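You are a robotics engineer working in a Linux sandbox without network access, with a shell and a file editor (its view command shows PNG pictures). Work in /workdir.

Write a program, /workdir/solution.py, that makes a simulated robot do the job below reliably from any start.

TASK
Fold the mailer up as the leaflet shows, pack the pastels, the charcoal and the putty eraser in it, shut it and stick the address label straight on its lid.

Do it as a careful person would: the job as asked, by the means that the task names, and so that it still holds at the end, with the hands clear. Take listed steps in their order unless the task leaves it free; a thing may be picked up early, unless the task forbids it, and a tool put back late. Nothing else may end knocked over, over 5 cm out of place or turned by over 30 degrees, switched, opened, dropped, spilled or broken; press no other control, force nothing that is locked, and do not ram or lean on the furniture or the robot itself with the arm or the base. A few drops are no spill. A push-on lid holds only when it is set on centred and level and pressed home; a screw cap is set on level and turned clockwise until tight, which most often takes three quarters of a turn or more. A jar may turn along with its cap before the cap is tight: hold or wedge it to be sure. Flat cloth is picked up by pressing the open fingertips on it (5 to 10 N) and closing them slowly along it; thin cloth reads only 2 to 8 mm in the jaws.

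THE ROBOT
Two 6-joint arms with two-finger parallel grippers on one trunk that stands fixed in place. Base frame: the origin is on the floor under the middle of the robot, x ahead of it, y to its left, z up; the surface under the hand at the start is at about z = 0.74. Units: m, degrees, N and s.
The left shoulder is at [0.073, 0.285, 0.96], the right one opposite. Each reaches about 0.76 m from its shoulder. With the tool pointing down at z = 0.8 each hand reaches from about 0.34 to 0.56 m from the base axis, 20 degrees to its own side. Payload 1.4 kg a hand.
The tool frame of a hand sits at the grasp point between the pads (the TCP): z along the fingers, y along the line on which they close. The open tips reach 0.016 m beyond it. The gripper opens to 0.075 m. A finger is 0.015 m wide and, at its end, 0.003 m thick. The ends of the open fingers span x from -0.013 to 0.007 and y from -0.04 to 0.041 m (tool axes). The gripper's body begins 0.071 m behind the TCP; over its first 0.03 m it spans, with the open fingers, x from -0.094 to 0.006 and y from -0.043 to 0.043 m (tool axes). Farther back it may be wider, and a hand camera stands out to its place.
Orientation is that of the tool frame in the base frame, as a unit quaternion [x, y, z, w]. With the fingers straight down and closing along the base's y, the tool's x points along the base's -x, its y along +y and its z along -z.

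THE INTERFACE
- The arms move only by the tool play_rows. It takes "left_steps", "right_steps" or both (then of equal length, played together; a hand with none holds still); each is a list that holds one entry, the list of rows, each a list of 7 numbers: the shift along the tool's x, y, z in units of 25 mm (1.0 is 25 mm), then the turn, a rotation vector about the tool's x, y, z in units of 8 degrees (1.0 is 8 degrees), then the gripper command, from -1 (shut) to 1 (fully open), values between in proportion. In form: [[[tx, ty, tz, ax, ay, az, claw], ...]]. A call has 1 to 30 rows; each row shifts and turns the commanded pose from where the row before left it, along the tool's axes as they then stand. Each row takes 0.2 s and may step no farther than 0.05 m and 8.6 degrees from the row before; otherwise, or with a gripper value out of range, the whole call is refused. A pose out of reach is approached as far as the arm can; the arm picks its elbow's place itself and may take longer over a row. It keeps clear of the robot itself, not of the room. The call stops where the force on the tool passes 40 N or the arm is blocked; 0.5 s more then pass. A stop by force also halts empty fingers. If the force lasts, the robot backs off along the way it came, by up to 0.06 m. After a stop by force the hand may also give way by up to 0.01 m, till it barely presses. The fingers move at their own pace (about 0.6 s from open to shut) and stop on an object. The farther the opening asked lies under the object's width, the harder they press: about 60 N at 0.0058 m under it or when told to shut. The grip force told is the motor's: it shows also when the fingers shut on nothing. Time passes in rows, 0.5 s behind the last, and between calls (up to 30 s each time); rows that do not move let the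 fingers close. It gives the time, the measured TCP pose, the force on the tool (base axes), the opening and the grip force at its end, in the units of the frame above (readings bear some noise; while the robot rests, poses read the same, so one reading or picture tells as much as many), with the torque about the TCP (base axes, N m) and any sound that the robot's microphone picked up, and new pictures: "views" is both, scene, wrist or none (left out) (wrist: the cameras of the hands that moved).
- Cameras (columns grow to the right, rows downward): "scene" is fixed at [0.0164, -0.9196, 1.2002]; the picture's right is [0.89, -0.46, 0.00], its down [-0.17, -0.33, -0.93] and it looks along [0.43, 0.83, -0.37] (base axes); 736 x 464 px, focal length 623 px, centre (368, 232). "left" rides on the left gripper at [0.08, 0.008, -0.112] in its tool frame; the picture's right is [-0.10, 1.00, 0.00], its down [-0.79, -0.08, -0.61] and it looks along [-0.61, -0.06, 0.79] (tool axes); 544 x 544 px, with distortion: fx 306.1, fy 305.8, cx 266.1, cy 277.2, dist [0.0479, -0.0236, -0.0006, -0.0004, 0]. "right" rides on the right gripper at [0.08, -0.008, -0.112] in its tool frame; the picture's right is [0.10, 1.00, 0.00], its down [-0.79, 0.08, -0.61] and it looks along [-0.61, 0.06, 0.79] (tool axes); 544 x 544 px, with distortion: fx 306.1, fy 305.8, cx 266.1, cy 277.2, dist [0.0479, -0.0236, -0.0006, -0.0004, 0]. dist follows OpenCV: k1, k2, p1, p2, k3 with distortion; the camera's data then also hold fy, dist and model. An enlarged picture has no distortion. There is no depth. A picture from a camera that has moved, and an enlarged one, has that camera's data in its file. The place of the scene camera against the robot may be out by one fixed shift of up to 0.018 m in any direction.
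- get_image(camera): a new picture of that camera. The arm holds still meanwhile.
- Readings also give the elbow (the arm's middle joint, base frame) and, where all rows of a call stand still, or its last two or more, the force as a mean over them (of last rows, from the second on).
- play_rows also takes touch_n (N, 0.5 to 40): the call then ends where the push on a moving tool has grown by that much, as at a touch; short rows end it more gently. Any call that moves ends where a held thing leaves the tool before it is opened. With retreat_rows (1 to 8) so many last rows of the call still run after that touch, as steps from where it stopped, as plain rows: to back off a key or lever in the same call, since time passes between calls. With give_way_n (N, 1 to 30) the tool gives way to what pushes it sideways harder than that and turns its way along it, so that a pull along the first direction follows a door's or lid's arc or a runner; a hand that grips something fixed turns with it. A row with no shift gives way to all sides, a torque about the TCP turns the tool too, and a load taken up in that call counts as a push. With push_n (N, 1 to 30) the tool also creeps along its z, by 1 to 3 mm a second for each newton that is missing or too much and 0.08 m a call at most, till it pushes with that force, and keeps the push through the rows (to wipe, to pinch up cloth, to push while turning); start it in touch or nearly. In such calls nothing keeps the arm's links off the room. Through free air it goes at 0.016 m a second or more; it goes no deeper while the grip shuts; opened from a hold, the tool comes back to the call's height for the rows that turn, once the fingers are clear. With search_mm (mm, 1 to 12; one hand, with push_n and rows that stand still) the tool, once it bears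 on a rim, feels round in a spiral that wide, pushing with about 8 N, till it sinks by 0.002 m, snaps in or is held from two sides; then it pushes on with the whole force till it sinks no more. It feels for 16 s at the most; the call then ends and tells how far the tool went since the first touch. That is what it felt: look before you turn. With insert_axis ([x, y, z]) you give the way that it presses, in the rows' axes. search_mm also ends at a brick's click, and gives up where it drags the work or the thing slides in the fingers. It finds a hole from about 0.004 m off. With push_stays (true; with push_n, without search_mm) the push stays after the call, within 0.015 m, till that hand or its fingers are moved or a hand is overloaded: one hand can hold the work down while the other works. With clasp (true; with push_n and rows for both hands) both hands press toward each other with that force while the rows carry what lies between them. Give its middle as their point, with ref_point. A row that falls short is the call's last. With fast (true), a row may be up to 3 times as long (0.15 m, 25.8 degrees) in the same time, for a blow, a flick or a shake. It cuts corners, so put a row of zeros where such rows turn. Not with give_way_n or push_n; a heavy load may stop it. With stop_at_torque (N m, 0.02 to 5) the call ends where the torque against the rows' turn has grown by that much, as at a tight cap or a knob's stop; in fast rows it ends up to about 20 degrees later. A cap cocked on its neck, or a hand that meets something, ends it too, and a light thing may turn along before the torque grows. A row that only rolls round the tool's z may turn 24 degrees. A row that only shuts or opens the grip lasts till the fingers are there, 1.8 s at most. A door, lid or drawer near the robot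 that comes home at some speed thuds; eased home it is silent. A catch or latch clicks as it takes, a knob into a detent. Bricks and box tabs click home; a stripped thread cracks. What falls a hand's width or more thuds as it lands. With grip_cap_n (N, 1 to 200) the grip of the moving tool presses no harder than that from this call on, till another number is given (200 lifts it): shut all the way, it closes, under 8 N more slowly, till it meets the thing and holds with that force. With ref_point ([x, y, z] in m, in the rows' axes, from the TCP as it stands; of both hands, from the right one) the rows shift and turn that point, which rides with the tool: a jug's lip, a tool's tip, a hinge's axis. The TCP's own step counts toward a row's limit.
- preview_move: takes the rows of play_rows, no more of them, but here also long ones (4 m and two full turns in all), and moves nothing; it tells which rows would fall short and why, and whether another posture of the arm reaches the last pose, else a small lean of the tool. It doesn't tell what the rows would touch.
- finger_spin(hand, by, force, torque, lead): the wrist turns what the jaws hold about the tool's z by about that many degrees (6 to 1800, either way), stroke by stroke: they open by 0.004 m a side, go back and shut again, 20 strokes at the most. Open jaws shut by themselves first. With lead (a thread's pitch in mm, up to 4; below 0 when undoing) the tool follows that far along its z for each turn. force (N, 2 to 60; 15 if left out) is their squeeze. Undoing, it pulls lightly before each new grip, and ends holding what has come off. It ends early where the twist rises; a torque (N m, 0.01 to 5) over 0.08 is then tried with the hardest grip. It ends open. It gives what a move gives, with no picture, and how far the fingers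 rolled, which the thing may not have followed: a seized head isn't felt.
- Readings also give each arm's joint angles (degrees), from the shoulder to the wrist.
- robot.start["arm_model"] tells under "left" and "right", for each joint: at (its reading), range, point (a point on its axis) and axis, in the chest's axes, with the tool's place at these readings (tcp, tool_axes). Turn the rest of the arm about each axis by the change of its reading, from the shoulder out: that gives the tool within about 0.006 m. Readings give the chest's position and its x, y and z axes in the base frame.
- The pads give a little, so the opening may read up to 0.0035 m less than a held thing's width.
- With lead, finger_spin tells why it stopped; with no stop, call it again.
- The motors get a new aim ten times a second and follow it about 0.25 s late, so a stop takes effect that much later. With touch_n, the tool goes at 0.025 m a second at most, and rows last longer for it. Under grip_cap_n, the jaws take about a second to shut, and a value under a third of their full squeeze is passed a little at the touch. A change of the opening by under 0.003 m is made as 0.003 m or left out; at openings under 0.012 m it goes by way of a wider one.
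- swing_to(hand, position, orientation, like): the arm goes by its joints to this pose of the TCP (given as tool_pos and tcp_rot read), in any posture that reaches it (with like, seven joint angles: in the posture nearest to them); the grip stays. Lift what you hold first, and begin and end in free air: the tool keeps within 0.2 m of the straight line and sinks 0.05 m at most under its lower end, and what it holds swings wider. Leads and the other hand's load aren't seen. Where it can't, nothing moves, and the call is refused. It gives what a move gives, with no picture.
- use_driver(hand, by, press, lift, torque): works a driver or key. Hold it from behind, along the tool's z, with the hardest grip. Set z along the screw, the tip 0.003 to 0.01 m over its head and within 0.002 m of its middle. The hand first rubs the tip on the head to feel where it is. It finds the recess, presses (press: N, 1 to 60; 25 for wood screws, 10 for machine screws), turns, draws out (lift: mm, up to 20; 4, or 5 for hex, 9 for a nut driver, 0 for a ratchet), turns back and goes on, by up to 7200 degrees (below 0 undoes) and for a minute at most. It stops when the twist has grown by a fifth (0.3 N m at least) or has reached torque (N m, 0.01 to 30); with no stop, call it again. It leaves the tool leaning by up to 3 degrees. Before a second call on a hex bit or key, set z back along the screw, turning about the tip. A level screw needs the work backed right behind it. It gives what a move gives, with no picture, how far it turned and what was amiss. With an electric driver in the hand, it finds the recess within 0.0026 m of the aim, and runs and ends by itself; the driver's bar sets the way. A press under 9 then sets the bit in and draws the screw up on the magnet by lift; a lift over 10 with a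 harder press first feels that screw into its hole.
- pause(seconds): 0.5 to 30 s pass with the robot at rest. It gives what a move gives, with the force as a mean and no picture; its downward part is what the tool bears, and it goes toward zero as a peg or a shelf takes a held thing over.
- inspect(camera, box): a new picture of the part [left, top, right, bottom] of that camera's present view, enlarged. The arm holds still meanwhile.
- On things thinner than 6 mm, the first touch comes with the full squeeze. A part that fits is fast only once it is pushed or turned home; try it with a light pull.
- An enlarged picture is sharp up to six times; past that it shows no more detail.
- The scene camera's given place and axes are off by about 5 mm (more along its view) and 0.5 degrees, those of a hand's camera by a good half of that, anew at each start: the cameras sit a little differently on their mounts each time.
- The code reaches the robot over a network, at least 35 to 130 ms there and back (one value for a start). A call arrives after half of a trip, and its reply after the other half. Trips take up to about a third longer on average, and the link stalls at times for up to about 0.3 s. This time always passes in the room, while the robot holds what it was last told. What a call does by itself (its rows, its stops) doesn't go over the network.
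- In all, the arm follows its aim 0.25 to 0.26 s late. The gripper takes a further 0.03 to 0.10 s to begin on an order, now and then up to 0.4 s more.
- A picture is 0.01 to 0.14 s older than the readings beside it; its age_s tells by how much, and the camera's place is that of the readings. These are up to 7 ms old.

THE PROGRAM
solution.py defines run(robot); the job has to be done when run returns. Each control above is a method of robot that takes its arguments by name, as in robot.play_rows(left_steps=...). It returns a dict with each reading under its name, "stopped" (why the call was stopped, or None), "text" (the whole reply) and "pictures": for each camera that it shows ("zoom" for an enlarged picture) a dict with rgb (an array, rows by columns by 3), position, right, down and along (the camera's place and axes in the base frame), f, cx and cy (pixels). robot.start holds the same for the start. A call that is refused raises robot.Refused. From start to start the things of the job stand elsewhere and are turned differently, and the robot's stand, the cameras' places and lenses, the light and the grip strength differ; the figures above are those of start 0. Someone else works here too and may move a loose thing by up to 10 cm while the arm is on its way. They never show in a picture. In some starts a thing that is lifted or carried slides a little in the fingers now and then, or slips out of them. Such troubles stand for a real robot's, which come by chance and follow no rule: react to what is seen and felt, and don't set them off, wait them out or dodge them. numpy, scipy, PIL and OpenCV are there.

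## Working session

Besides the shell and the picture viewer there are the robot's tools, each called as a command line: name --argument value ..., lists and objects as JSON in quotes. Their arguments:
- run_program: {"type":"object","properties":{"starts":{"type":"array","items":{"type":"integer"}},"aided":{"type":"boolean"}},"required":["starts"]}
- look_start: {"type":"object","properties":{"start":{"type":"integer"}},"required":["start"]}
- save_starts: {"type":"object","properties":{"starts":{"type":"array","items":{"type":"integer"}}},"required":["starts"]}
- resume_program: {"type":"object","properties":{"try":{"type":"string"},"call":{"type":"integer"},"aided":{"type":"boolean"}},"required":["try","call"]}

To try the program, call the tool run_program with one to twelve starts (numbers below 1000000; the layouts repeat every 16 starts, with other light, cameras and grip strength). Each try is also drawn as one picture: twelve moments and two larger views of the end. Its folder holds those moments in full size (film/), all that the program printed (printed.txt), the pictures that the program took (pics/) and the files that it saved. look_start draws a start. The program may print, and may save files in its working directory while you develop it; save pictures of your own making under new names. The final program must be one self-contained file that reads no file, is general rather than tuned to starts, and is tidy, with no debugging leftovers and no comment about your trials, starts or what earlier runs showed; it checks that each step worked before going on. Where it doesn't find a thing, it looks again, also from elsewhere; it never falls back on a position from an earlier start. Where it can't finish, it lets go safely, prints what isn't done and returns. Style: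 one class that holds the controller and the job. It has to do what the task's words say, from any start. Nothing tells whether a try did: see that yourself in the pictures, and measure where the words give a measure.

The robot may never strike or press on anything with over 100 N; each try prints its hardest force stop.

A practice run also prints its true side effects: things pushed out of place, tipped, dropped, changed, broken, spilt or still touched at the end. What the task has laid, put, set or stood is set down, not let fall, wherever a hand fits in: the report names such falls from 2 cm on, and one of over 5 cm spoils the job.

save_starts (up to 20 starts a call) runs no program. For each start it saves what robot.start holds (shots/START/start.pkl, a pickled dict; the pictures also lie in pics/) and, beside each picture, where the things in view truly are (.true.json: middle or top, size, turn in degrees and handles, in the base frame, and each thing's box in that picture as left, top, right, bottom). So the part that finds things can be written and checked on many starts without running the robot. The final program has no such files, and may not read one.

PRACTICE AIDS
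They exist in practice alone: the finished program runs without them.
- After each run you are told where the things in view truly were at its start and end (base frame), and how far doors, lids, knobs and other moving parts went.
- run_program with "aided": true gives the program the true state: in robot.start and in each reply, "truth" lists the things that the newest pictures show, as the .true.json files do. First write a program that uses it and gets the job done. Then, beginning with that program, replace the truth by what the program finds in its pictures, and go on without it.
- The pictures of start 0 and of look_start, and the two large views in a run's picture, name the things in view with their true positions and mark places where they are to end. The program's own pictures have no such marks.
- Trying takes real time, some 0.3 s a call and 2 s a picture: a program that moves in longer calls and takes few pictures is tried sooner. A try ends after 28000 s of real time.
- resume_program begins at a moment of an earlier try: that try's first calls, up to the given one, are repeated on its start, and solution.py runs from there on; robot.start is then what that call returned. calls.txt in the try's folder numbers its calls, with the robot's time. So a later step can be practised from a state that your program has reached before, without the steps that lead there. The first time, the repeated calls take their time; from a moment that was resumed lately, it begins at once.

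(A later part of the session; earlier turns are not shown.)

```bash
cd /workdir && cat dev/fold.py
```

```text
    # ------------------------------------------------------------ ways to handle card

    def crease(self, name, **angles):
        """A crease's frame (mm) in the mailer's: x along it, y toward its flap when flat, z to the inner side."""
        panel = PANELS[name]
        frame = panel_poses({**self.angles, **angles})[panel.parent] @ pose(
            panel.pivot, np.column_stack([panel.axis, np.cross(UP, panel.axis), UP]))
        return pose(frame[:3, 3] / MM, frame[:3, :3])

    def hover(self, h, point, R, height=110, **options):
        self.glide({h: self.at((point[0], point[1], height), R)}, **options)

    def hold(self, h, point, R, force=22, height=110):
        """Pins the mailer to the table with the shut fingertips."""
        self.hover(h, point, R, height, jaws=0)
        self.move({h: self.at((*point, 10), R)}, rest=1)
        self.move({h: [self.at((*point, 2), R), self.pressing(h, (*point, 3), R, (0, 0, -force))]}, speed=0.04)
        self.pin = np.array([*point, 3.0])
        self.note(h, 'hold')

    def lift_off(self, *hands, height=110):
        """Takes the load off the hands, then lifts them straight up."""
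        rests = {h: self.hand(h) for h in hands}
        self.move({h: [shifted(T, (0, 0, 5 * MM)), shifted(T, (0, 0, TABLE + height * MM - apply(T, POINT)[2]))]
                   for h, T in rests.items()})

    def toward_pin(self, point, force, most=0.6):
        """The force, with its level part turned toward the finger that holds the mailer so that this won't spin."""
        level, way = force * (1, 1, 0), unit((self.pin - point) * (1, 1, 0))
        side = np.cross(UP, level)
        return force + side * np.clip(way @ side / max(way @ level, 1e-6), -most, most)

    def drag(self, goal, across, level):
        """Slides the mailer to `goal` under a fingertip of each hand, `across` from its middle and at that `level` (mm)."""
        spots = {h: np.array([s * across, np.clip(350 + level - apply(self.mailer, (s * across * MM, 0, 0))[0] / MM, -40, 40), level])
                 for h, s in SIDE.items()}
        R = {h: ry(SIDE[h] * 10) @ rx(5) @ down(-90) for h in HANDS}
        self.glide({h: self.at(spots[h] + (0, 0, 100 - level / 2), R[h]) for h in HANDS}, jaws=0, rest=2)
        self.locate("right")
        self.move({h: self.at(spots[h] + (0, 0, 7), R[h]) for h in HANDS}, rest=1)
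        self.move({h: self.pressing(h, spots[h], R[h], (0, 0, -9)) for h in HANDS}, speed=0.04)
        start, paths, touch = self.mailer, {h: [] for h in HANDS}, {h: self.tip(h) * MM for h in HANDS}
        for u in np.linspace(0, 1, 6):
            self.mailer = blend(start, goal, u)
            for h in HANDS:
                way = (apply(goal, spots[h] * MM) - apply(start, spots[h] * MM)) @ self.mailer[:3, :3]
                pull = 6 * way / max(np.linalg.norm(way), 10 * MM)
                paths[h].append(self.pressing(h, spots[h], R[h], pull + (0, 0, -9)))
        self.move(paths, speed=0.08, rest=1)
        for _ in range(5):
            miss = {h: (apply(goal, touch[h]) - apply(self.hand(h), POINT)) * (1, 1, 0) for h in HANDS}
            if max(map(np.linalg.norm, miss.values())) < 3 * MM:
                break
            self.move({h: shifted(self.goal[h], miss[h]) for h in HANDS}, speed=0.05)
        self.lift_off(*HANDS, height=110 + level / 2)

    def slide_home(self, across, level, within):
        for _ in range(4):
            miss = inv(self.home) @ self.mailer
            if np.linalg.norm(miss[:2, 3]) < within * MM and abs(yaw_of(miss)) < within / 2.8:
                return
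            self.drag(self.home, across, level)
            self.park("left")
            self.side_view("right")
        raise Unfinished("the mailer won't slide to its working place")

    def pry(self, h, name, along, edge, upright, rise, press=28):
        """Lifts a flat flap with one hand: a fingertip pins the card at the crease, the other squeezes the flap's
        cut edge, and the hand rolls about the first."""
        C, gap = self.crease(name), min(edge + 6, 74)
        axis, out = C[:3, 0], C[:3, 1]
        side = np.sign(upright[:, 1] @ out)
        corner = -0.007 * np.sign(upright[2, 0]) * (abs(upright[2, 0]) > 0.1)
        outer, R = np.array([corner, side * gap / 2 * MM, TIP]), turn(axis, -2.4) @ upright
        middle, foot = outer * (1, 0, 1), apply(C, (along, edge + 2.5, -1.5))
        self.glide({h: self.at(foot + 100 * UP, rx(15) @ R, outer)}, jaws=gap)
        for bias in (1.2, 0.9, 1.5, 1.2, 0.6):
            self.move({h: self.at(foot + 30 * UP, R, outer)}, jaws=gap, rest=2)
            self.locate(h)
            over = self.at(foot + 7 * UP, R, outer)
            self.move({h: over}, rest=1)
            self.settle(h, over, local=outer)
            spot = apply(inv(self.mailer) @ self.goal[h], middle) / MM * (1, 1, 0) + 1.5 * UP
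            self.move({h: [self.at(spot, R, middle)] + [self.pressing(h, spot, R, -press * UP, middle, moment * axis)
                                                        for moment in (0.3, bias)]}, speed=0.03, rest=1)
            self.note(h, 'down', outer)
            self.jaws(h, gap - 20, grip_cap_n=9, rest=6)
            inner = np.array([corner, -side * self.gap(h) / 2, TIP])
            pin = self.tip(h, inner) * (1, 1, 0) + 3 * UP
            self.note(h, 'pinned', inner)
            if self.gap(h) > (edge - 6) * MM:
                for angles, squeeze in (((0, 2, 4, 8), 9), (np.linspace(8, rise, 7), 13)):
                    self.turning({h: [self.pressing(h, pin, turn(axis, angle) @ R, -press * UP, inner,
                                                    crease_moment(name, angle) * axis) for angle in angles]},
                                 [{name: angle} for angle in angles], speed=0.06, rest=1, grip_cap_n=squeeze)
                self.note(h, 'pried', inner)
            if self.gap(h) > (edge - 8) * MM:
                self.dwell(h, 'held', 8)
                self.angles[name] = 15
                return
            self.angles[name] = 0
            self.withdraw(h, opening=gap, by=25)
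        raise Unfinished(f"the {name} flap can't be lifted")

    def hook(self, h, name, along, edge, upright, end, depth=12):
        """Hooks the shut fingers behind the edge of a flap that stands a little up, and pulls it up to `end`."""
        C, begin = self.crease(name), self.angles[name]
        axis, out = C[:3, 0], C[:3, 1]

        def behind(angle, off=0.0):
            roll = turn(axis, np.interp(angle, (begin, 40, 100), (0, 3, 55)))
            point = apply(C @ pose(R=rx(angle)), (along, edge, -1.5)) + roll @ ((3.5 + off) * out - depth * UP)
            return point + UP * max(0, 3 - point[2]), roll @ upright

        point, R = behind(begin, 2)
        self.hover(h, point, R, height=70, jaws=0)
        self.move({h: self.at(point + 35 * UP, R)}, rest=2)
        self.locate(h, **{name: (0, 40)})
        begin = self.angles[name]
        point, R = behind(begin, 2)
        self.move({h: self.at(point + 20 * UP, R)}, rest=1)
        self.settle(h, self.at(point + 20 * UP, R))
        self.move({h: self.at(point, R)}, speed=0.05, rest=1)
        self.note(h, 'behind')
        angles, path = np.linspace(begin, end, 11), []
        for angle in angles:
            point, R = behind(angle)
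            pull = max(crease_moment(name, angle, begin) / (edge * MM), 2)
            force = C[:3, :3] @ rx(angle) @ (0, -pull * np.interp(angle, (70, 100), (1, 2)), pull)
            path.append(self.pressing(h, point, R, self.toward_pin(point, force, np.interp(angle, (70, 100), (0.6, 0)))))
        self.turning({h: path}, [{name: angle} for angle in angles], speed=0.06)
        self.note(h, 'hooked')
        lag = np.linalg.norm(apply(self.goal[h], POINT) - apply(self.hand(h), POINT))
        require(lag > 12 * MM, f"the fingers have slipped off the {name} wall")

    def turning(self, paths, states, **options):
        """Moves the hands while the creases pass through these states."""
        self.move(paths, **options)
        self.angles.update(states[-1])

    def withdraw(self, *hands, opening, by):
        """Unloads the hands, opens them and draws them back along their fingers."""
        poses = {h: self.hand(h) for h in hands}
        self.move({h: T @ pose((0, 0, -2 * MM)) for h, T in poses.items()}, jaws=opening, grip_cap_n=200, rest=2)
        self.move({h: T @ pose((0, 0, -by * MM)) for h, T in poses.items()})

    def fold(self, h, name, along, edge, upright, end, leans=(0, 20)):
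        """Gets under a flap that stands a little up and carries it round to the angle `end`."""
        C = self.crease(name)
        out = C[:3, 1]
        self.hover(h, apply(C, (along, edge + 10, 0)), turn(C[:3, 0], -leans[0]) @ upright, jaws=0, rest=2)
        self.locate(h, **{name: (0, 60)})
        begin = self.angles[name]
        depth = min(15.0, edge * np.sin(np.radians(begin)) - 2)
        path, angles = [], np.linspace(begin, end, int((end - begin) / 9) + 2)
        for angle in angles:
            flap = C @ pose(R=rx(angle))
            R = turn(C[:3, 0], -np.interp(angle, (begin, 70), leans)) @ upright
            slant = np.radians(max(80 - angle, 0))
            point = apply(flap, (along, edge - depth * np.cos(slant), -3.5 - depth * np.sin(slant)))
            force = flap[:3, :3] @ (0, -2, crease_moment(name, angle, begin) / ((edge - depth / 2) * MM))
            path.append(self.pressing(h, point, R, self.toward_pin(point, force)))
            if angle == begin:
                self.move({h: [self.at(point + 13 * out + 15 * UP, R), self.at(point + 11 * out, R)]})
        self.turning({h: path}, [{name: angle} for angle in angles], speed=0.08)
        self.dwell(h, 'folded')
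        back = [apply(C @ pose(R=rx(angle)), (along, reach, -3.5)) for angle, reach in
                ((end - 20, edge - depth + 3), (end - 45, edge), (end - 65, edge + 25))]
        self.turning({h: [self.at(point, R) for point in back]},
                     [{name: angle} for angle in (end - 20, end - 45, 0.6 * end)], speed=0.1)
        self.note(h, 'let go')

    def dwell(self, h, tag, seconds=20):
        self.take(self.robot.pause(seconds=seconds))
        self.note(h, tag)

    def held(self, grip, **angles):
        """The hand's pose in the mailer's frame (mm) when it has `grip` and the creases stand at `angles`."""
        T = panel_poses({**self.angles, **angles})[grip.panel] @ grip.pose
        return T[:3, 3] / MM, T[:3, :3]

    def pinch(self, h, grip, opening=45, **angles):
        """Comes down along a flap and takes it by its faces, which sets its crease to `angles`."""
        now, (point, R) = self.held(grip)[0], self.held(grip, **angles)
        self.glide({h: self.at(now - 100 * R[:, 2], R)}, jaws=opening, grip_cap_n=200)
        self.move({h: self.at(now, R)}, rest=1)
        self.holding[h] = grip.panel
        self.turning({h: [self.at(point, R)]}, [angles], jaws=0, speed=0.04, rest=3)
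        self.note(h, 'pinched')
        require(MM < self.gap(h) < 9 * MM, f"the fingers have missed the {grip.panel} panel")

    def against(self, name, angle, spot, R, off=0.0):
        """Where the shut fingertips are when they lie against a flap's outer face at `spot` of the flat blank."""
        P = panel_poses({**self.angles, name: angle})[name]
        ribs = RIBS @ R.T @ P[:3, :3] + np.array([*spot, 0]) * MM
        over = inside(PANELS[name].shape, ribs[:, :2])
        return apply(P, (spot[0] * MM, spot[1] * MM, -ribs[over, 2].max() - off * MM)) / MM, P[:3, 2]

    def push_round(self, h, name, spot, turned, end, way_in):
        """Pushes a flap that stands in the air round its crease and holds it there till the fold has set."""
        rest, C = self.angles.get(name, 0), self.crease(name)
        radius = np.linalg.norm(np.cross(np.array([*spot, 1.5]) * MM - PANELS[name].pivot, PANELS[name].axis))
        start = self.against(name, rest, spot, turned(rest), off=15)[0]
        self.glide({h: self.at(start + way_in, turned(rest))}, jaws=0)
        self.move({h: self.at(start, turned(rest))}, rest=1)
        self.note(h, 'behind')
        angles, path = np.linspace(rest, end, int((end - rest) / 10) + 2), []
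        for angle in angles:
            point, normal = self.against(name, angle, spot, turned(angle))
            path.append(self.pressing(h, point, turned(angle), normal * crease_moment(name, angle, rest) / radius))
        self.turning({h: path}, [{name: angle} for angle in angles], speed=0.08)
        for _ in range(3):
            miss = (point - self.tip(h)) @ normal
            self.note(h, 'miss %.0f' % miss)
            if miss < 2:
                break
            self.move({h: shifted(self.goal[h], self.mailer[:3, :3] @ normal * min(1.5 * miss, 12) * MM)}, speed=0.05)
        self.dwell(h, 'bent')
        angles = np.linspace(end, 0.6 * end - 15, 6)[1:]
        self.turning({h: [self.at(self.against(name, angle, spot, turned(angle))[0], turned(angle)) for angle in angles]},
                     [{name: max(angle, 0.6 * end)} for angle in angles])
        self.move({h: shifted(self.goal[h] @ pose((0, 0, -35 * MM)), 25 * MM * UP)})
        self.note(h, 'let go')

    def clamp(self, h, lean=25):
        """Holds the mailer by its front wall, slides it to its working place and presses it to the table."""
        s = SIDE[h]
        if self.holding.get(h) != "front":
            self.release(*HANDS)
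            self.clamping = grip_on("front", (s * 45, -105), (-s * np.tan(np.radians(lean)), 1), (s, 0))
            self.pinch(h, self.clamping, front=89)
        elif np.linalg.norm((self.mailer - self.home)[:2, 3]) < 12 * MM:
            return
        self.carrier, grip = None, self.clamping
        self.mailer = self.home
        self.move({h: self.at(*self.held(grip))}, speed=0.06, rest=1)
        self.move({h: self.pressing(h, *self.held(grip), -18 * UP)}, speed=0.04)
        self.attach(h)
        self.pin = self.held(grip)[0]
        self.note(h, 'clamped')

    def release(self, *hands):
        """Has these hands let go of the front wall or the lid and stand back."""
        for h in hands:
            panel = self.holding.pop(h, None)
            if self.carrier and self.carrier[0] == h:
                self.carrier = None
            if panel == "lid":
                T, way = self.hand(h), (self.mailer[:3, 0] * SIDE[h] * 95 + 35 * UP) * MM
                upright = pose(T[:3, 3], self.at(*self.held(LID_GRIP[h], back=88, lid=-8))[:3, :3])
                self.move({h: T}, jaws=75, rest=3)
                self.move({h: shifted(upright, way)})
            elif panel:
                self.withdraw(h, opening=35, by=60 if panel == "front" else 75)
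            self.park(h)

    def leave(self, h, height=150):
        self.lift_off(h, height=height)
        self.park(h)

    # ------------------------------------------------------------ the steps

    def square_up(self):
        """Lays the blank square in the free space between the label feeder and the goods."""
        if self.label is None:
            self.find_label()
        self.home = flat_pose(0.37, self.label[1, 3] - 0.35, -90)
        self.slide_home(130, 3, within=7)

    def front_wall(self, h):
        g, s = OTHER[h], SIDE[h]
        if self.angles["front"] < 9:
            self.square_up()
            self.park(g)
            self.pry(h, "front", -s * 40, 70.3, ry(s * 25) @ down(90 - 90 * s), 41)
            self.withdraw(h, opening=75, by=25)
            self.glide({h: self.at((s * 60, -90, 130), down(90 - 90 * s))}, rest=2)
            self.locate(h, front=(0, 40))
            self.park(h)
        self.hold(g, (-s * 42, 24), rx(5) @ ry(-s * 38) @ down(90 + 90 * s), height=110)
        self.fold(h, "front", -s * 32, 70.3, ry(s * 30) @ down(90 - 90 * s), 156)
        self.leave(h, 130)
        self.lift_off(g, height=130)
        self.side_view(g, front=(0, 125))
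        require(self.angles["front"] > 72, "the front wall doesn't stand")

    def front_ear(self, h):
        s, name = SIDE[h], "fear" + h[0].upper()
        self.clamp(OTHER[h])
        self.side_view(h, **{name: (-50, 110)})
        self.push_round(h, name, (s * 135, -85), lambda angle: rx(np.interp(angle, (0, 120), (10, 0)))
                        @ ry(s * 35) @ down(-90 + 35 * s), 143, (s * 40, 0, 60))
        self.lift_off(h, height=120)
        self.side_view(h, **{name: (-50, 120)})
        require(self.angles[name] > 66, f"the {h} front ear isn't folded in")

    def back_wall(self, h):
        """One hand pulls the wall upright by its ear; the other then takes the lid by a wing and bends the wall over."""
        g, s = OTHER[h], SIDE[h]
        self.clamp(g)
        self.park(h)
        if self.angles["back"] < 9:
            self.pry(h, "back", s * 108, 67.6, down(90 - 90 * s), 38)
            self.withdraw(h, opening=75, by=45)
        self.hook(h, "back", s * 116, 67, ry(s * 25) @ down(90 - 90 * s), 104)
        self.release(g)
        self.angles["back"] = begin = 98
        self.note(h, 'alone')
        self.pinch(g, LID_GRIP[g], 75)
        self.move({g: self.propping(g, begin, 0, 50, 12), h: self.hand(h) @ pose((0, 0, -3 * MM))}, speed=0.05)
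        self.move({h: self.goal[h] @ pose((0, 0, -40 * MM))})
        self.leave(h, 170)
        self.note(g, 'has it')
        states = np.linspace((begin, 0), (140, -34), 6)[1:]
        self.turning({g: [self.propping(g, a, b, 0.55 * a, 14) for a, b in states]},
                     [{"back": a, "lid": b} for a, b in states], speed=0.06)
        self.dwell(g, 'bent')
        states = np.linspace((140, -34), (92, -24), 6)[1:]
        self.turning({g: [self.propping(g, a, b, 82, 12) for a, b in states]},
                     [{"back": a, "lid": b} for a, b in states], speed=0.06, rest=2)
        self.note(g, 'propped')
        self.attach(g)

    def propping(self, h, back, lid, rest, weight):
        """The pose in which a hand that pinches the lid holds the back wall at an angle and presses it to the table."""
        point, R = self.held(LID_GRIP[h], back=back, lid=lid)
        wall, hinge = crease_moment("back", back, rest), crease_moment("lid", lid)
        arm = rx(back) @ (0, 0.0711, 0)
        force = np.array([0, (-weight * arm[1] - wall + hinge) / arm[2], -weight])
        moment = np.array([hinge, 0, 0]) - np.cross(point * MM - arm - (point[0] * MM, 0.059, 0), force)
        return self.pressing(h, point, R, force, moment=moment)

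    def true_up(self, h, **doubt):
        """Looks at the back wall, which the other hand holds, and has that hand set it upright."""
        g = OTHER[h]
        for _ in range(4):
            self.side_view(h, back=(50, 115), lid=(-40, 30), **doubt)
            miss = self.angles["back"] - 88.5
            if abs(miss) < 2.5:
                break
            self.move({g: shifted(self.goal[g], self.mailer[:3, 1] * np.clip(miss, -12, 12) * MM)}, speed=0.04)

    def back_ear(self, h, look):
        s, name = SIDE[h], "bear" + h[0].upper()

        def turned(angle):
            swing, out, forward = (np.interp(angle, (-15, 25, 70, 120), k)
                                   for k in ((-20, -5, 30, 55), (52, 56, 45, 45), (-8, 18, 32, 24)))
            return rx(forward) @ ry(s * out) @ down(-90 + s * swing)

        look(h, **{name: (-50, 110)})
        self.push_round(h, name, (s * 134, 97), turned, 140, (s * 42, -5, 32))
        self.lift_off(h, height=120)
        look(h, **{name: (-50, 120)})
        require(self.angles[name] > 66, f"the {h} back ear isn't folded in")
        self.park(h)

    def side_wall(self, h):
        """Pries the inner wall's end up, rolls the side over the ears and pinches it home."""
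        s, tag = SIDE[h], h[0].upper()
        names, y, upright = [part + tag for part in ("outer", "top", "inner")], -8, rx(20) @ down(-90)
        self.pry(h, names[2], -s * y, 68, upright, 42)
        self.withdraw(h, opening=75, by=30)
        self.hover(h, (s * 235, y), upright, height=100, jaws=0, rest=2)
        self.locate(h, **{names[2]: (0, 40)})
        start = self.at((s * ROLL[0, 0], y, ROLL[0, 1] + 3), upright)
        self.move({h: shifted(start, 30 * MM * UP)}, grip_cap_n=200)
        self.move({h: start}, speed=0.06, rest=1)
        self.settle(h, start, within=1.5 * MM, tries=2)
        self.note(h, 'behind')
        path = [self.pressing(h, (s * x, y, z + 2), ry(s * lean) @ upright, np.array([s * push, 0, lift]), (0, s * gap / 2 * MM, TIP))
                for x, z, lean, gap, push, lift in ROLL[1:]]
        states = [dict(zip(names, k)) for k in ((0, 0, 16), (0, 6, 21), (0, 14, 28), (7, 20, 30), (24, 18, 25), (43, 18, 25), (61, 19, 25), (71, 22, 28),
                                                (75, 41, 35), (82, 55, 43), (76, 64, 60), (84, 71, 72), (89, 89, 70))]
        self.turning({h: path}, states, jaws=list(ROLL[1:, 3]), speed=0.04, rest=3)
        self.note(h, 'forked')
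        self.turning({h: [self.at((s * 95, y, 15), upright)]}, [dict(zip(names, (90, 70, 110)))], jaws=0, rest=5)
        self.note(h, 'squeezed')
        self.jaws(h, 0, grip_cap_n=14, rest=2)
        self.turning({h: [self.pressing(h, (s * 95, y, 12), upright, -force * UP) for force in (10, 18)]},
                     [dict(zip(names, (90, 80, 100)))] * 2, speed=0.03, rest=1)
        self.note(h, 'slid')
        self.withdraw(h, opening=30, by=90)

    def press_side(self, h):
        s, names = SIDE[h], [part + h[0].upper() for part in ("outer", "top", "inner")]
        R = rx(8) @ down(90 - 90 * s)
        self.glide({h: self.at((s * 95, 0, 100), R)}, jaws=0)
        self.move({h: self.at((s * 95, 0, 81), R)}, rest=1)
        self.turning({h: [self.pressing(h, (s * 94, 0, 74), R, -force * UP) for force in (5, 28)]},
                     [dict(zip(names, (90, 88, 92)))] * 2, speed=0.03, rest=1)
        self.note(h, 'pressed')
        self.lift_off(h, height=130)

    def side(self, h):
        """Folds a back ear in and rolls that side over its ears, while the other hand holds the mailer."""
        g, tag = OTHER[h], h[0].upper()
        if self.locked:
            y = np.clip(self.label[1, 3] - 0.35 + SIDE[h] * 0.04, -0.09, 0.13)
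            self.home = flat_pose(min(0.37, self.label[0, 3] + 0.04), y, -90)
            self.clamp(g)
        elif self.holding.get(g) != "lid":
            self.pinch(g, LID_GRIP[g], 75)
            self.move({g: self.propping(g, 92, -24, 82, 12)}, speed=0.05)
            self.attach(g)
        look = self.side_view if self.locked else self.true_up
        if self.angles["bear" + tag] < 66:
            self.back_ear(h, look)
        else:
            look(h)
        if self.locked:
            self.home = flat_pose(0.37, y, -90)
            self.clamp(g)
        else:
            self.move({g: shifted(self.goal[g], -4 * MM * UP)})
        self.clicks = 0
        self.side_wall(h)
        if self.locked:
            self.release(g)
        for _ in range(2):
            self.press_side(h)
            if self.clicks:
                break
        require(self.clicks, f"the {h} side's tabs haven't clicked home")
        self.lock(front=89.4, back=89.5, **{part + tag: angle for part, angle in SIDE_HOME.items()})
        self.park(h)
        self.release(g)
        self.side_view(h, lid=(-40, 30))

    def lock(self, **angles):
        self.angles.update(angles)
        self.locked.update(angles)
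```

```bash
cd /workdir && cat dev/ctl.py
```

```text
# ---------------------------------------------------------------- the job

PARKED = np.array([-8, 4, 101, 73, 90, -8.0])
SURVEY = np.array([(0, 21, 103, 67, 51, -8), (27, -18, 144, -1, 81, 26), (72, 7, 120, 52, 134, -43),
                   (57, 53, 52, 76, 104, -74), (63, 38, 62, 78, 130, 66)], float)
POINT = np.array([0, 0, TIP])
UP = np.array([0, 0, 1.0])
# The way of the fingertip that rolls a side in: its place across the mailer and above the table (mm),
# the hand's lean, the opening (mm) and the push (N). The other finger backs the outer wall.
ROLL = np.array([(251, 3, 0, 0, 0, 0), (244, 3, 3, 0, -2.5, 0), (235, 16, 12, 0, -3, 1), (220, 31, 24, 0, -3, 1),
                 (202, 45, 32, 0, -2.5, 1), (182, 66, 35, 0, -2, 1), (157, 90, 30, 0, -2.5, 1), (127, 105, 25, 0, -2.5, 1),
                 (102, 106, 25, 20, -2.5, -1), (80, 94, 25, 66, -1.5, -4), (62, 77, 25, 58, -1, -5),
                 (56, 58, 14, 49, 0, -5), (64, 40, 4, 38, 0, -4), (69, 14, 0, 32, 0, 0)], float)
SIDE_HOME = {"fear": 89.6, "bear": 89.6, "outer": 89.6, "top": 86, "inner": 93}
LID_GRIP = {h: grip_on("lid", (s * 76, 184), (-s * 0.77, -0.64), (s, 0)) for h, s in SIDE.items()}
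ON_LABEL = rx(46) @ ry(-30) @ down(0)
CORNER = np.array([-7.5 * MM, 0, TIP])
# The way of the fingertips that lay the label down: their place along the lid and above it (mm).
LAYING = [(2.5, 77), (-8, 66), (-17, 54), (-24, 40), (-27, 27), (-29, 16)]
BOARD, FEEDER = TABLE + 8 * MM, TABLE + 75 * MM
GOODS_PLACES = [(0.42, -0.34), (0.3, -0.34), (0.52, -0.34), (0.42, -0.48), (0.3, -0.48), (0.42, -0.22)]
LABEL_PLACES = [(0.39, 0.38), (0.3, 0.36), (0.47, 0.4), (0.36, 0.5), (0.36, 0.25)]
# For each of the goods: how far from its middle it is gripped (mm), with what force (N), and where in the mailer
# its right end is set down (mm).
PACKING = {"charcoal": (10, 10, (62, 8)), "pastels": (18, 10, (27, -7)), "putty eraser": (0, 6, (76, -7))}


def as_rows(steps, openings):
    return [np.r_[step[:3] / 0.025, np.degrees(step[3:]) / 8, np.clip(opening / 37.5 - 1, -1, 1)].tolist()
            for step, opening in zip(steps, openings)]


class Unfinished(Exception):
    """A step has not had its effect."""


def require(condition, trouble):
    if not condition:
        raise Unfinished(trouble)


class Job:
    def __init__(self, robot):
        self.robot = robot
        self.reply = robot.start
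        chest = np.array(robot.start["chest position"])
        self.chain = {h: make_chain(robot.start["arm_model"][h], chest) for h in HANDS}
        self.errors = {h: ERROR_MEAN.copy() for h in HANDS}
        self.mount = dict(MOUNTS)
        self.heading = {h: np.zeros(6) for h in HANDS}
        self.opening = {h: 75 for h in HANDS}
        self.command, self.aimed, self.goal = {}, {}, {}
        for h in HANDS:
            self.resync(h)
        self.mailer = self.home = self.label = self.carrier = self.clamping = self.pin = self.set_down = None
        self.angles = dict.fromkeys(list(PANELS)[1:], 0.0)
        self.locked = set()
        self.holding = {}
        self.clicks = 0

    # ------------------------------------------------------------ readings

    def joints(self, h):
        return np.array(self.reply[h + "_joint angles"])[JOINTS]

    def read_pose(self, h):
        return pose(self.reply[h + "_tool_pos"], Rotation.from_quat(self.reply[h + "_tcp_rot"]).as_matrix())

    def gap(self, h):
        return self.reply[h + "_finger_gap"]

    def force(self, h):
        return np.array(self.reply[h + "_wrist_force"])

    def hand(self, h):
        """Where the hand truly is."""
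        q, chain = self.joints(h), self.chain[h]
        return self.read_pose(h) @ inv(forward(chain, q)[0]) @ self.posed(h, q - PLAY * self.heading[h])

    def posed(self, h, q):
        return true_forward(self.chain[h], self.errors[h], q)

    def tip(self, h, local=POINT):
        """A point of the hand in the mailer's frame, in millimetres."""
        return apply(inv(self.mailer) @ self.hand(h), local) / MM

    def take(self, reply):
        before = {h: self.joints(h) for h in HANDS}
        self.reply = reply
        self.clicks += reply["text"].count("click")
        for h in HANDS:
            moved = self.joints(h) - before[h]
            self.heading[h] = np.clip(self.heading[h] + moved / 0.15 * (np.abs(moved) > 0.15), -1, 1)
        if self.carrier:
            h, grip = self.carrier
            T = self.hand(h) @ grip
            self.mailer = flat_pose(T[0, 3], T[1, 3], yaw_of(T))

    def attach(self, h):
        """From now on the mailer is taken to move with this hand."""
        self.carrier = h, inv(self.hand(h)) @ self.mailer

    def resync(self, h):
        self.command[h], self.aimed[h], self.goal[h] = self.read_pose(h), self.joints(h), self.hand(h)

    # ------------------------------------------------------------ motion

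    def at(self, point, R, local=POINT):
        """The hand's pose with its point `local` on `point` (mm) and turned by R, both in the mailer's frame."""
        return self.mailer @ hand_at(np.array(point, float) * MM, R, local)

    def posture(self, h, goal):
        q, margin = any_inverse(self.chain[h], self.errors[h], goal)
        if margin < 0.5:
            raise Unfinished(f"the {h} hand can't reach {np.round(goal[:3, 3], 3)}: {np.round(q)}")
        return q

    def pressing(self, h, point, R, force, local=POINT, moment=(0, 0, 0)):
        """As `at`, but so far beyond that the soft joints push there with `force` and twist with `moment`."""
        q = self.posture(h, self.at(point, R, local))
        T, points, axes = forward(self.chain[h], q)
        M = self.mailer[:3, :3]
        torque = np.cross(axes, apply(T, local) - points) @ M @ force + axes @ M @ moment
        return self.posed(h, q + np.degrees(torque / STIFFNESS))

    def move(self, paths, speed=0.15, rest=0, jaws=None, **options):
        """Takes each hand through its poses, in step with the other; `jaws` is the opening (mm), or one for each pose."""
        paths = {h: [p] if isinstance(p, np.ndarray) else list(p) for h, p in paths.items()}
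        legs = max(map(len, paths.values()))
        paths = {h: [self.goal[h]] + p + p[-1:] * (legs - len(p)) for h, p in paths.items()}
        goals, marks = {h: [] for h in paths}, []
        for i in range(legs):
            steps = [untwist(inv(p[i]) @ p[i + 1]) for p in paths.values()]
            n = max(max(np.linalg.norm(s[:3]) / (0.2 * speed), np.degrees(np.linalg.norm(s[3:])) / 7.5) for s in steps)
            n = max(1, int(np.ceil(n - 1e-6)))
            marks.append(n + (marks[-1] if marks else -1))
            for h, p in paths.items():
                goals[h] += [blend(p[i], p[i + 1], k / n) for k in range(1, n)] + [p[i + 1]]
        goals = {h: g + g[-1:] * rest for h, g in goals.items()}
        openings = {h: np.interp(range(len(g)), marks, np.broadcast_to(self.opening[h] if jaws is None else jaws, legs))
                    for h, g in goals.items()}
        plans = {h: self.plan(h, g) for h, g in goals.items()}
        for i in range(0, marks[-1] + 1 + rest, 30):
            rows = {h + "_steps": [as_rows(steps[i:i + 30], openings[h][i:i + 30])] for h, (steps, _, _) in plans.items()}
            self.take(self.robot.play_rows(**rows, **options))
            halt = re.search(r"(?:stopped in|the arm can:) rows? (\d+)", self.reply["text"])
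            if halt or self.reply["stopped"]:
                done = i + (int(halt[1]) if halt else 1)
                self.opening.update({h: openings[h][done - 1] for h in goals})
                left = {h: g[done:] for h, g in goals.items()}
                return self.go_on(left, speed=speed, jaws=None if jaws is None else list(openings.values())[0][done:], **options)
        for h, (_, self.command[h], self.aimed[h]) in plans.items():
            self.goal[h], self.opening[h] = goals[h][-1], openings[h][-1]

    def go_on(self, paths, **options):
        """Takes up a move that has ended early, unless an arm met something."""
        stopped, idle = self.reply["stopped"], {h: self.goal[h] for h in HANDS if h not in paths}
        for h in HANDS if stopped else paths:
            self.resync(h)
        short = re.search(r"short by ([\d.]+) m and ([\d.]+) deg", self.reply["text"])
        if stopped and "left the tool" not in stopped or short and (float(short[1]) > 0.012 or float(short[2]) > 6):
            raise Unfinished(stopped or "an arm fell short of its aim")
        if stopped and idle:
            self.move(idle, speed=0.05)
        if all(paths.values()):
            self.move(paths, **options)

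    def plan(self, h, goals):
        command, q, steps = self.command[h], self.aimed[h], []
        for goal in goals:
            q, margin = inverse(self.chain[h], self.errors[h], goal, q)
            if margin < 0.3:
                raise Unfinished(f"the {h} hand can't reach {np.round(goal[:3, 3], 3)}: {np.round(q)}")
            T = forward(self.chain[h], q)[0]
            steps.append(untwist(inv(command) @ T))
            command = T
        return steps, command, q

    def glide(self, goals, **options):
        """Takes each hand by its joints to a pose or a posture."""
        ends = {h: g if g.ndim == 1 else self.posture(h, g) for h, g in goals.items()}
        n = max(int(np.abs(q - self.aimed[h]).max() / 4.5) + 1 for h, q in ends.items())
        return self.move({h: [self.posed(h, k) for k in np.linspace(self.aimed[h], q, n + 1)[1:]]
                          for h, q in ends.items()}, speed=0.24, **options)

    def can_reach(self, h, goal):
        q, margin = any_inverse(self.chain[h], self.errors[h], goal)
        if margin < 4:
            return False
        steps = self.plan(h, [self.posed(h, k) for k in np.linspace(self.aimed[h], q, 9)[1:]])[0]
        return "short" not in self.robot.preview_move(**{h + "_steps": [as_rows(steps, [75] * len(steps))]})["text"]

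    def jaws(self, h, opening, **options):
        self.move({h: self.goal[h]}, jaws=opening, **options)

    def rise(self, *hands, height=0.94):
        self.move({h: shifted(self.goal[h], (0, 0, max(0.0, height - self.goal[h][2, 3]))) for h in hands})

    def park(self, *hands):
        away = {h: PARKED for h in hands if np.abs(self.aimed[h] - PARKED).max() > 1}
        if away:
            self.glide(away)

    def settle(self, h, goal, within=1.0 * MM, tries=3, local=POINT):
        """Shifts the command until the fingertips rest at `goal`."""
        for _ in range(tries):
            miss = apply(goal, local) - apply(self.hand(h), local)
            if np.linalg.norm(miss) < within:
                break
            self.move({h: shifted(self.goal[h], miss)}, rest=1)

    # ------------------------------------------------------------ seeing

    def look(self, h):
        view = make_view(self.robot.get_image(camera=h)["pictures"][h])
        view.hand, view.gap, view.q = h, self.gap(h), self.joints(h) - PLAY * self.heading[h]
        view.slip = view.T @ inv(MOUNTS[h]) @ inv(forward(self.chain[h], self.joints(h))[0])
        view.T = view.slip @ self.posed(h, view.q) @ self.mount[h]
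        hide(view, [apply(inv(self.mount[h]), hull) for hull in hand_hulls(view.gap)], 6)
        g = OTHER[h]
        joints = forward(self.chain[g], self.joints(g))[1]
        links = [(self.hand(g), hull) for hull in hand_hulls(self.gap(g)) + WRIST_HULLS]
        links += [(np.eye(4), np.vstack([joints[i] + BALL, joints[i + 1] + BALL])) for i in (2, 3)]
        hide(view, [apply(inv(view.T) @ T, hull) for T, hull in links], 8)
        return view

    def facing(self, eye, target, frame=None):
        """The hand's pose that shows `target` from `eye` (mm) in the part of the picture that the fingers leave free."""
        R = aim(np.subtract(target, eye), -UP) @ ry(15)
        return (self.mailer if frame is None else frame) @ hand_at(np.multiply(eye, MM), R, MOUNTS["left"][:3, 3] * (1, 0, 1))

    def locate(self, h, view=None, **doubt):
        """Learns the mailer's place and shape from the hand's camera; the named creases may stand anywhere in a range."""
        view = view or self.look(h)
        loose = [name for name, angle in self.angles.items() if abs(angle) > 3 and name not in self.locked]
        for x, y in ((0, 0), (0.07, 0), (-0.07, 0), (0, 0.07), (0, -0.07)):
            fit = fit_mailer(view, self.mailer @ pose((x, y, 0)), self.angles, doubt, loose)
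            self.seen(view, fit, doubt)
            if fit and fit.share > (0.65 if x or y else 0.45):
                self.mailer, self.angles = fit.mailer, fit.angles
                if self.carrier:
                    self.attach(self.carrier[0])
                return
        raise Unfinished("the mailer isn't seen where it was")

    def side_view(self, h, **doubt):
        self.glide({h: self.facing((SIDE[h] * 260, -110, 270), (SIDE[h] * 90, 0, 35))}, rest=2)
        self.locate(h, **doubt)

    def sight(self, h, name, near, **search):
        """The pose of a thing's top, if the hand's camera shows it in the plane of `near`."""
        top, score = find_print(self.look(h), name, near, **search)
        self.sighted(name, top, score)
        return top if score > 0.66 else None

    def search(self, h, name, places, level, **search):
        """Looks down at one place after another until a thing shows."""
        for x, y in places:
            near = flat_pose(x, y, -90, level)
            self.glide({h: self.facing((0, (0.26 - x) * 700, (1.05 - level) / MM), (0, 0, 0), near)}, jaws=75, rest=2)
            top = self.sight(h, name, near, **search)
            if top is not None:
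                return top
        raise Unfinished(f"the {name} can't be found")

    def survey(self):
        """Looks at the flat blank from many postures to learn where it and the hands truly are."""
        views = []
        self.rise(*HANDS)
        self.park(*HANDS)
        for h in HANDS:
            for i, q in enumerate(SURVEY):
                self.glide({h: q}, jaws=0 if i == 3 else 75, rest=2)
                view = self.look(h)
                view.blank, view.information, share = fit_blank(view, find_blank(view)[0])
                self.say(h[0] + '%.2f' % share)
                if share > 0.7:
                    views.append(view)
            self.park(h)
            require(sum(view.hand == h for view in views) > 2, f"the {h} hand's camera doesn't show the blank")
        misfit = self.calibrate(views)
        self.say('misfit', np.round(misfit, 1))
        require(misfit.max() < 12, "the pictures of the blank don't agree")

    def calibrate(self, views):
        """Fits the arms' errors and the blank's place to the pictures of the flat blank."""
        n = len(ERROR_MEAN)
        for h in HANDS:
            self.mount[h] = fit_mount(h, [v for v in views if v.hand == h])
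        noise = np.diag(np.array([0.4 * MM] * 3 + [0.002] * 3) ** 2)
        roots = [np.linalg.inv(np.linalg.cholesky(9 * np.linalg.inv(v.information) + noise)) for v in views]

        def residual(x):
            parts = []
            for v, root in zip(views, roots):
                errors = x[:n] if v.hand == "left" else x[n:2 * n]
                camera = v.slip @ true_forward(self.chain[v.hand], errors, v.q) @ self.mount[v.hand]
                parts.append(root @ untwist(inv(camera) @ flat_pose(*x[-3:]) @ inv(v.blank)))
            return np.concatenate(parts)

        seen = views[-1].T @ views[-1].blank
        place = [seen[0, 3], seen[1, 3], yaw_of(seen)]
        x = prior = np.r_[ERROR_MEAN, ERROR_MEAN, place]
        spread = np.r_[ERROR_SPREAD, ERROR_SPREAD, 0.1, 0.1, 20]
        for scale in (200, 20, 4):
            x, _, r = solve(residual, x, prior, spread, scale, sigma=1, rounds=2)
        self.errors, self.mailer = {"left": x[:n], "right": x[n:2 * n]}, flat_pose(*x[-3:])
        for h in HANDS:
            self.goal[h] = self.posed(h, self.aimed[h])
        return np.abs(r).reshape(-1, 6).max(1)
```

```bash
cd /workdir && cat dev/dbg.py; cat b.sh f.sh z.sh last.sh; cat dev/e.py; nproc; free -g
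```

```text
import pickle, os, time, traceback, glob
np.set_printoptions(precision=3, suppress=True, linewidth=200)
LOG=open('log.txt','w')
def log(*a): print(*a,file=LOG,flush=True)
SHORT={'front wall':'front','back wall':'back','lid':'lid','tuck flap':'tuck'}
for _s,_t in(('left','L'),('right','R')):
    for _a,_b in(('front ear','fear'),('back ear','bear'),('outer wall','outer'),('wall top','top'),('inner wall','inner'),('lid wing','wing')): SHORT[f'{_s} {_a}']=_b+_t
def fm(v,n=1): return ','.join(f'{x:.{n}f}' for x in v)
LAST=[99,99]; SNAP={}; STEP=[]; STOP=[]
class Counted:
    def __init__(s,robot,n=0): s.r=robot; s.n=n; s.start=robot.start; s.Refused=robot.Refused; s.truth=robot.start.get('truth',[])
    def __getattr__(s,k):
        def f(**kw):
            s.n+=1
            r=getattr(s.r,k)(**kw)
            if 'truth' in r: s.truth=r['truth']
            if k!='preview_move':
                ex=[l for l in r['text'].split('\n') if not l.startswith(('left_','right_','chest','t:','left joints','right joints','taken')) and 'times; it has' not in l and 'stops so far' not in l and l.strip()]
                if ex or r['stopped']: log('   #',s.n,k,r['stopped'] or '',' | '.join(ex)[:260])
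            return r
        return f
class Dbg(Job):
    def ck(s,tag):
        d={k:v for k,v in s.__dict__.items() if k!='robot'}; d['reply']={k:v for k,v in s.reply.items() if k!='pictures'}
        pickle.dump((s.robot.n,d),open(f'ck_{tag}.pkl','wb'))
    def note(s,h,tag,local=(0,0,TIP)):
        s.show(h,tag,local)
        if tag in SNAP: s.snap(*SNAP.pop(tag))
    def starting(s,i,name):
        log('=====',i,name,'call',s.robot.n,'t',s.reply['t'],time.strftime('%H:%M:%S')); s.ck(str(i))
        if i>=LAST[0]: raise SystemError('last')
    def troubled(s,e):
        log(s.robot.n,'TROUBLE',str(e)[:160],[f"{f.name}:{f.lineno}" for f in traceback.extract_tb(e.__traceback__)][1:]); LAST[1]-=1
        if LAST[1]<0: raise SystemError('troubles')
    def say(s,*a): log(s.robot.n,*a)
    def sighted(s,name,T,score):
        t=thing(s,name); log(s.robot.n,'SIGHT',name,'%.2f'%score,fm([*T[:2,3]*1000,yaw_of(T)],0),t and 'true '+fm([*np.array(t['centre'])*1000,t['yaw'],t['tilt']],0))
    def seen(s,view,fit,doubt):
        tr=s.ang(); m=s.tm()
        d=dict(view.__dict__); d.pop('votes',0)
        pickle.dump(dict(view={k:(v.astype('f2') if k in('colour','chroma','teal','grey') else v) for k,v in d.items()},mailer=s.mailer,angles=dict(s.angles),doubt=doubt,true=tr,tm=m),open(f'view_{s.robot.n:03d}.pkl','wb'))
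        if not fit: log(s.robot.n,'SEE',view.hand[0],'no fit'); return
        mv=inv(s.mailer)@fit.mailer; e=inv(s.tpose())@fit.mailer if m else np.eye(4)
        log(s.robot.n,'SEE',view.hand[0],'%.2f/%d'%(fit.share,sum(fit.shown.values())),'mv',fm([*mv[:2,3]*1000,yaw_of(mv)]),'err',fm([*e[:2,3]*1000,yaw_of(e)],0),' '.join(f"{k}={v:.0f}"+(f"({tr[k]:.0f})" if k in tr and abs(tr[k]-v)>2 else '') for k,v in fit.angles.items() if k in doubt or (k in tr and abs(tr[k]-v)>3)))
    def turning(s,paths,states,**o):
        n=STEP.pop(0) if STEP else 0
        if not n: return Job.turning(s,paths,states,**o)
        for i in range(0,len(states),n):
            Job.turning(s,{h:p[i:i+n] for h,p in paths.items()},states[i:i+n],**{k:(v[i:i+n] if isinstance(v,list) else v) for k,v in o.items()})
            s.note(list(paths)[0],'st%d'%(i//n)); 
            if 'st%d'%(i//n) in STOP: raise Unfinished('stop')
    def tpose(s):
        m=s.tm(); return flat_pose(m['centre'][0],m['centre'][1],m['yaw'])
    def follow(s):
        "truth-aided update of mailer pose and angles"
        s.take(s.robot.play_rows(left_steps=[[[0,0,0,0,0,0,s.opening['left']/37.5-1]]],views='scene'))
        T=s.tpose()
        if 'off' not in s.__dict__: s.off=s.mailer@inv(T)
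        s.mailer=s.off@T; s.angles.update(s.ang())
    def ang(s):
        return {SHORT[t['name'][7:]]:t['now'] for t in s.robot.truth if 'moves' in t and t['name'][7:] in SHORT}
    def tm(s):
        for t in s.robot.truth:
            if t['name']=='mailer': return t
    def mm(s,m):
        if not m: return ''
        t=f"M({m['centre'][0]},{m['centre'][1]},{m['centre'][2]},{m['yaw']},t{m['tilt']}) "
        if t==s.__dict__.get('_m'): return ''
        s._m=t; return t
    def tr(s):
        m=s.tm(); old=s.__dict__.setdefault('_a',{}); new={k:v for k,v in sorted(s.ang().items()) if abs(v-old.get(k,0))>0.7}; old.update(new)
        return s.mm(m)+' '.join(f'{k}={v:.0f}' for k,v in new.items())
    def show(s,h,tag='',local=(0,0,TIP)):
        T=s.hand(h); M=inv(s.mailer); p=apply(M@T,local)*1000; g=apply(M@s.goal[h],local)*1000
        log(s.robot.n,tag,h[0],'p',fm(p),'d',fm(g-p,0),'F',fm(M[:3,:3]@s.force(h),0),'g%.0f'%(s.gap(h)*1000),s.tr())
    def snap(s,at=(0,0,0.04),w=0.16):
        sc=s.scene; v=apply(s.mailer,at)-sc['position']; z=v@sc['along']; c=np.array([v@sc['right'],v@sc['down']])/z*sc['f']+[sc['cx'],sc['cy']]; k=w*sc['f']/z
        s.robot.inspect(camera='scene',box=[int(max(0,c[0]-k*1.58)),int(max(0,c[1]-k)),int(min(736,c[0]+k*1.58)),int(min(464,c[1]+k))]); log(s.robot.n,'snap',s.tr())
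def begin(robot,ck=None):
    if ck is None:
        j=Dbg(Counted(robot)); j.scene={k:v for k,v in robot.start['pictures']['scene'].items() if k!='rgb'}; return j
    n,d=pickle.load(open(glob.glob(f'/workdir/runs/{ck[0]}*/ck_{ck[1]}.pkl')[0],'rb')); j=Dbg.__new__(Dbg); j.carrier=None; j.__dict__.update(d); j.robot=Counted(robot,n); return j
def run(robot):
    try: exp(robot)
    except Exception as e: log("EXC",repr(e)[:200],[f"{f.name}:{f.lineno}" for f in traceback.extract_tb(e.__traceback__)][1:])
def ori(az,tx=0,ty=0):
    "mailer-frame orientation: camera side toward azimuth az, then top leaned by tx toward +x, ty toward +y"
    z=-unit([np.tan(np.radians(tx)),np.tan(np.radians(ty)),1]); ax=np.cross((0,0,-1),z); n=np.linalg.norm(ax)
    R=aim((0,0,-1),(np.cos(np.radians(az)),np.sin(np.radians(az)),0))
    return (turn(ax/n,np.degrees(np.arcsin(n))) if n>1e-9 else np.eye(3))@R
def wz(j,h,local=POINT,w=50):
    c=apply(inv(j.mount[h]),local); u,v=c[:2]/c[2]*306+(266,277)
    j.robot.inspect(camera=h,box=[int(max(0,u-w)),int(max(0,v-w)),int(min(544,u+w)),int(min(544,v+w))])
def cheat(j):
    m=j.tm(); j.mailer=flat_pose(m['centre'][0],m['centre'][1],m['yaw'])
def cs(t): return np.cos(np.radians(t)),np.sin(np.radians(t))
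def refind(j,h):
    v=j.look(h); T,H,share=fit_blank(v,j.mailer); T=v.T@T; j.mailer=flat_pose(T[0,3],T[1,3],yaw_of(T)); log('refind %.2f'%share,fm(T[:3,3]*1000),'%.1f'%yaw_of(T),j.tr())
def thing(j,name):
    for t in j.robot.truth:
        if t['name']==name: return t
def lab(j,tag,name='label'):
    t=thing(j,name); log(j.robot.n,tag,t and {k:v for k,v in t.items() if k not in('name','box')})
def preview(j,h,T):
    q,m=any_inverse(j.chain[h],j.errors[h],T)
    if m<5: return None
    steps=j.plan(h,[j.posed(h,k) for k in np.linspace(j.aimed[h],q,13)[1:]])[0]
    r=j.robot.preview_move(**{h+'_steps':[[np.r_[s[:3]/0.025,np.degrees(s[3:])/8,0.0].tolist() for s in steps]]})
    return m,r['text']
./mk.sh dev/geo.py dev/art.py dev/prints.py dev/ctl.py dev/fold.py dev/lid.py dev/fin.py dev/dbg.py dev/e.py
#!/bin/bash
sed 's/play_rows  //; s/hand out of reach, approached as far as the arm can: row [0-9]* (//; s/the arm would meet the robot.s //; s/M([^)]*,t0) //; s/; the commanded pose is now the measured one//g; s/(the readings are from after the stop)//g' | cut -c1-${1:-140}
#!/bin/bash
# usage: z.sh [cols] [width] [last n zooms]
cd /workdir; D=$(./last.sh); echo $D; cat $D/log.txt; N=$(grep -c ' snap' $D/log.txt); F=$(ls $D/pics/*zoom.png 2>/dev/null | tail -${3:-$N}); [ -n "$F" ] && python3 dev/mont.py ${1:-2} ${2:-600} $F
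#!/bin/bash
ls -d /workdir/runs/* | tail -1
def exp(robot):
    LAST[:]=99,3
    begin(robot).run()
2
               total        used        free      shared  buff/cache   available
Mem:               3           0           3           0           0           3
Swap:              0           0           0
```

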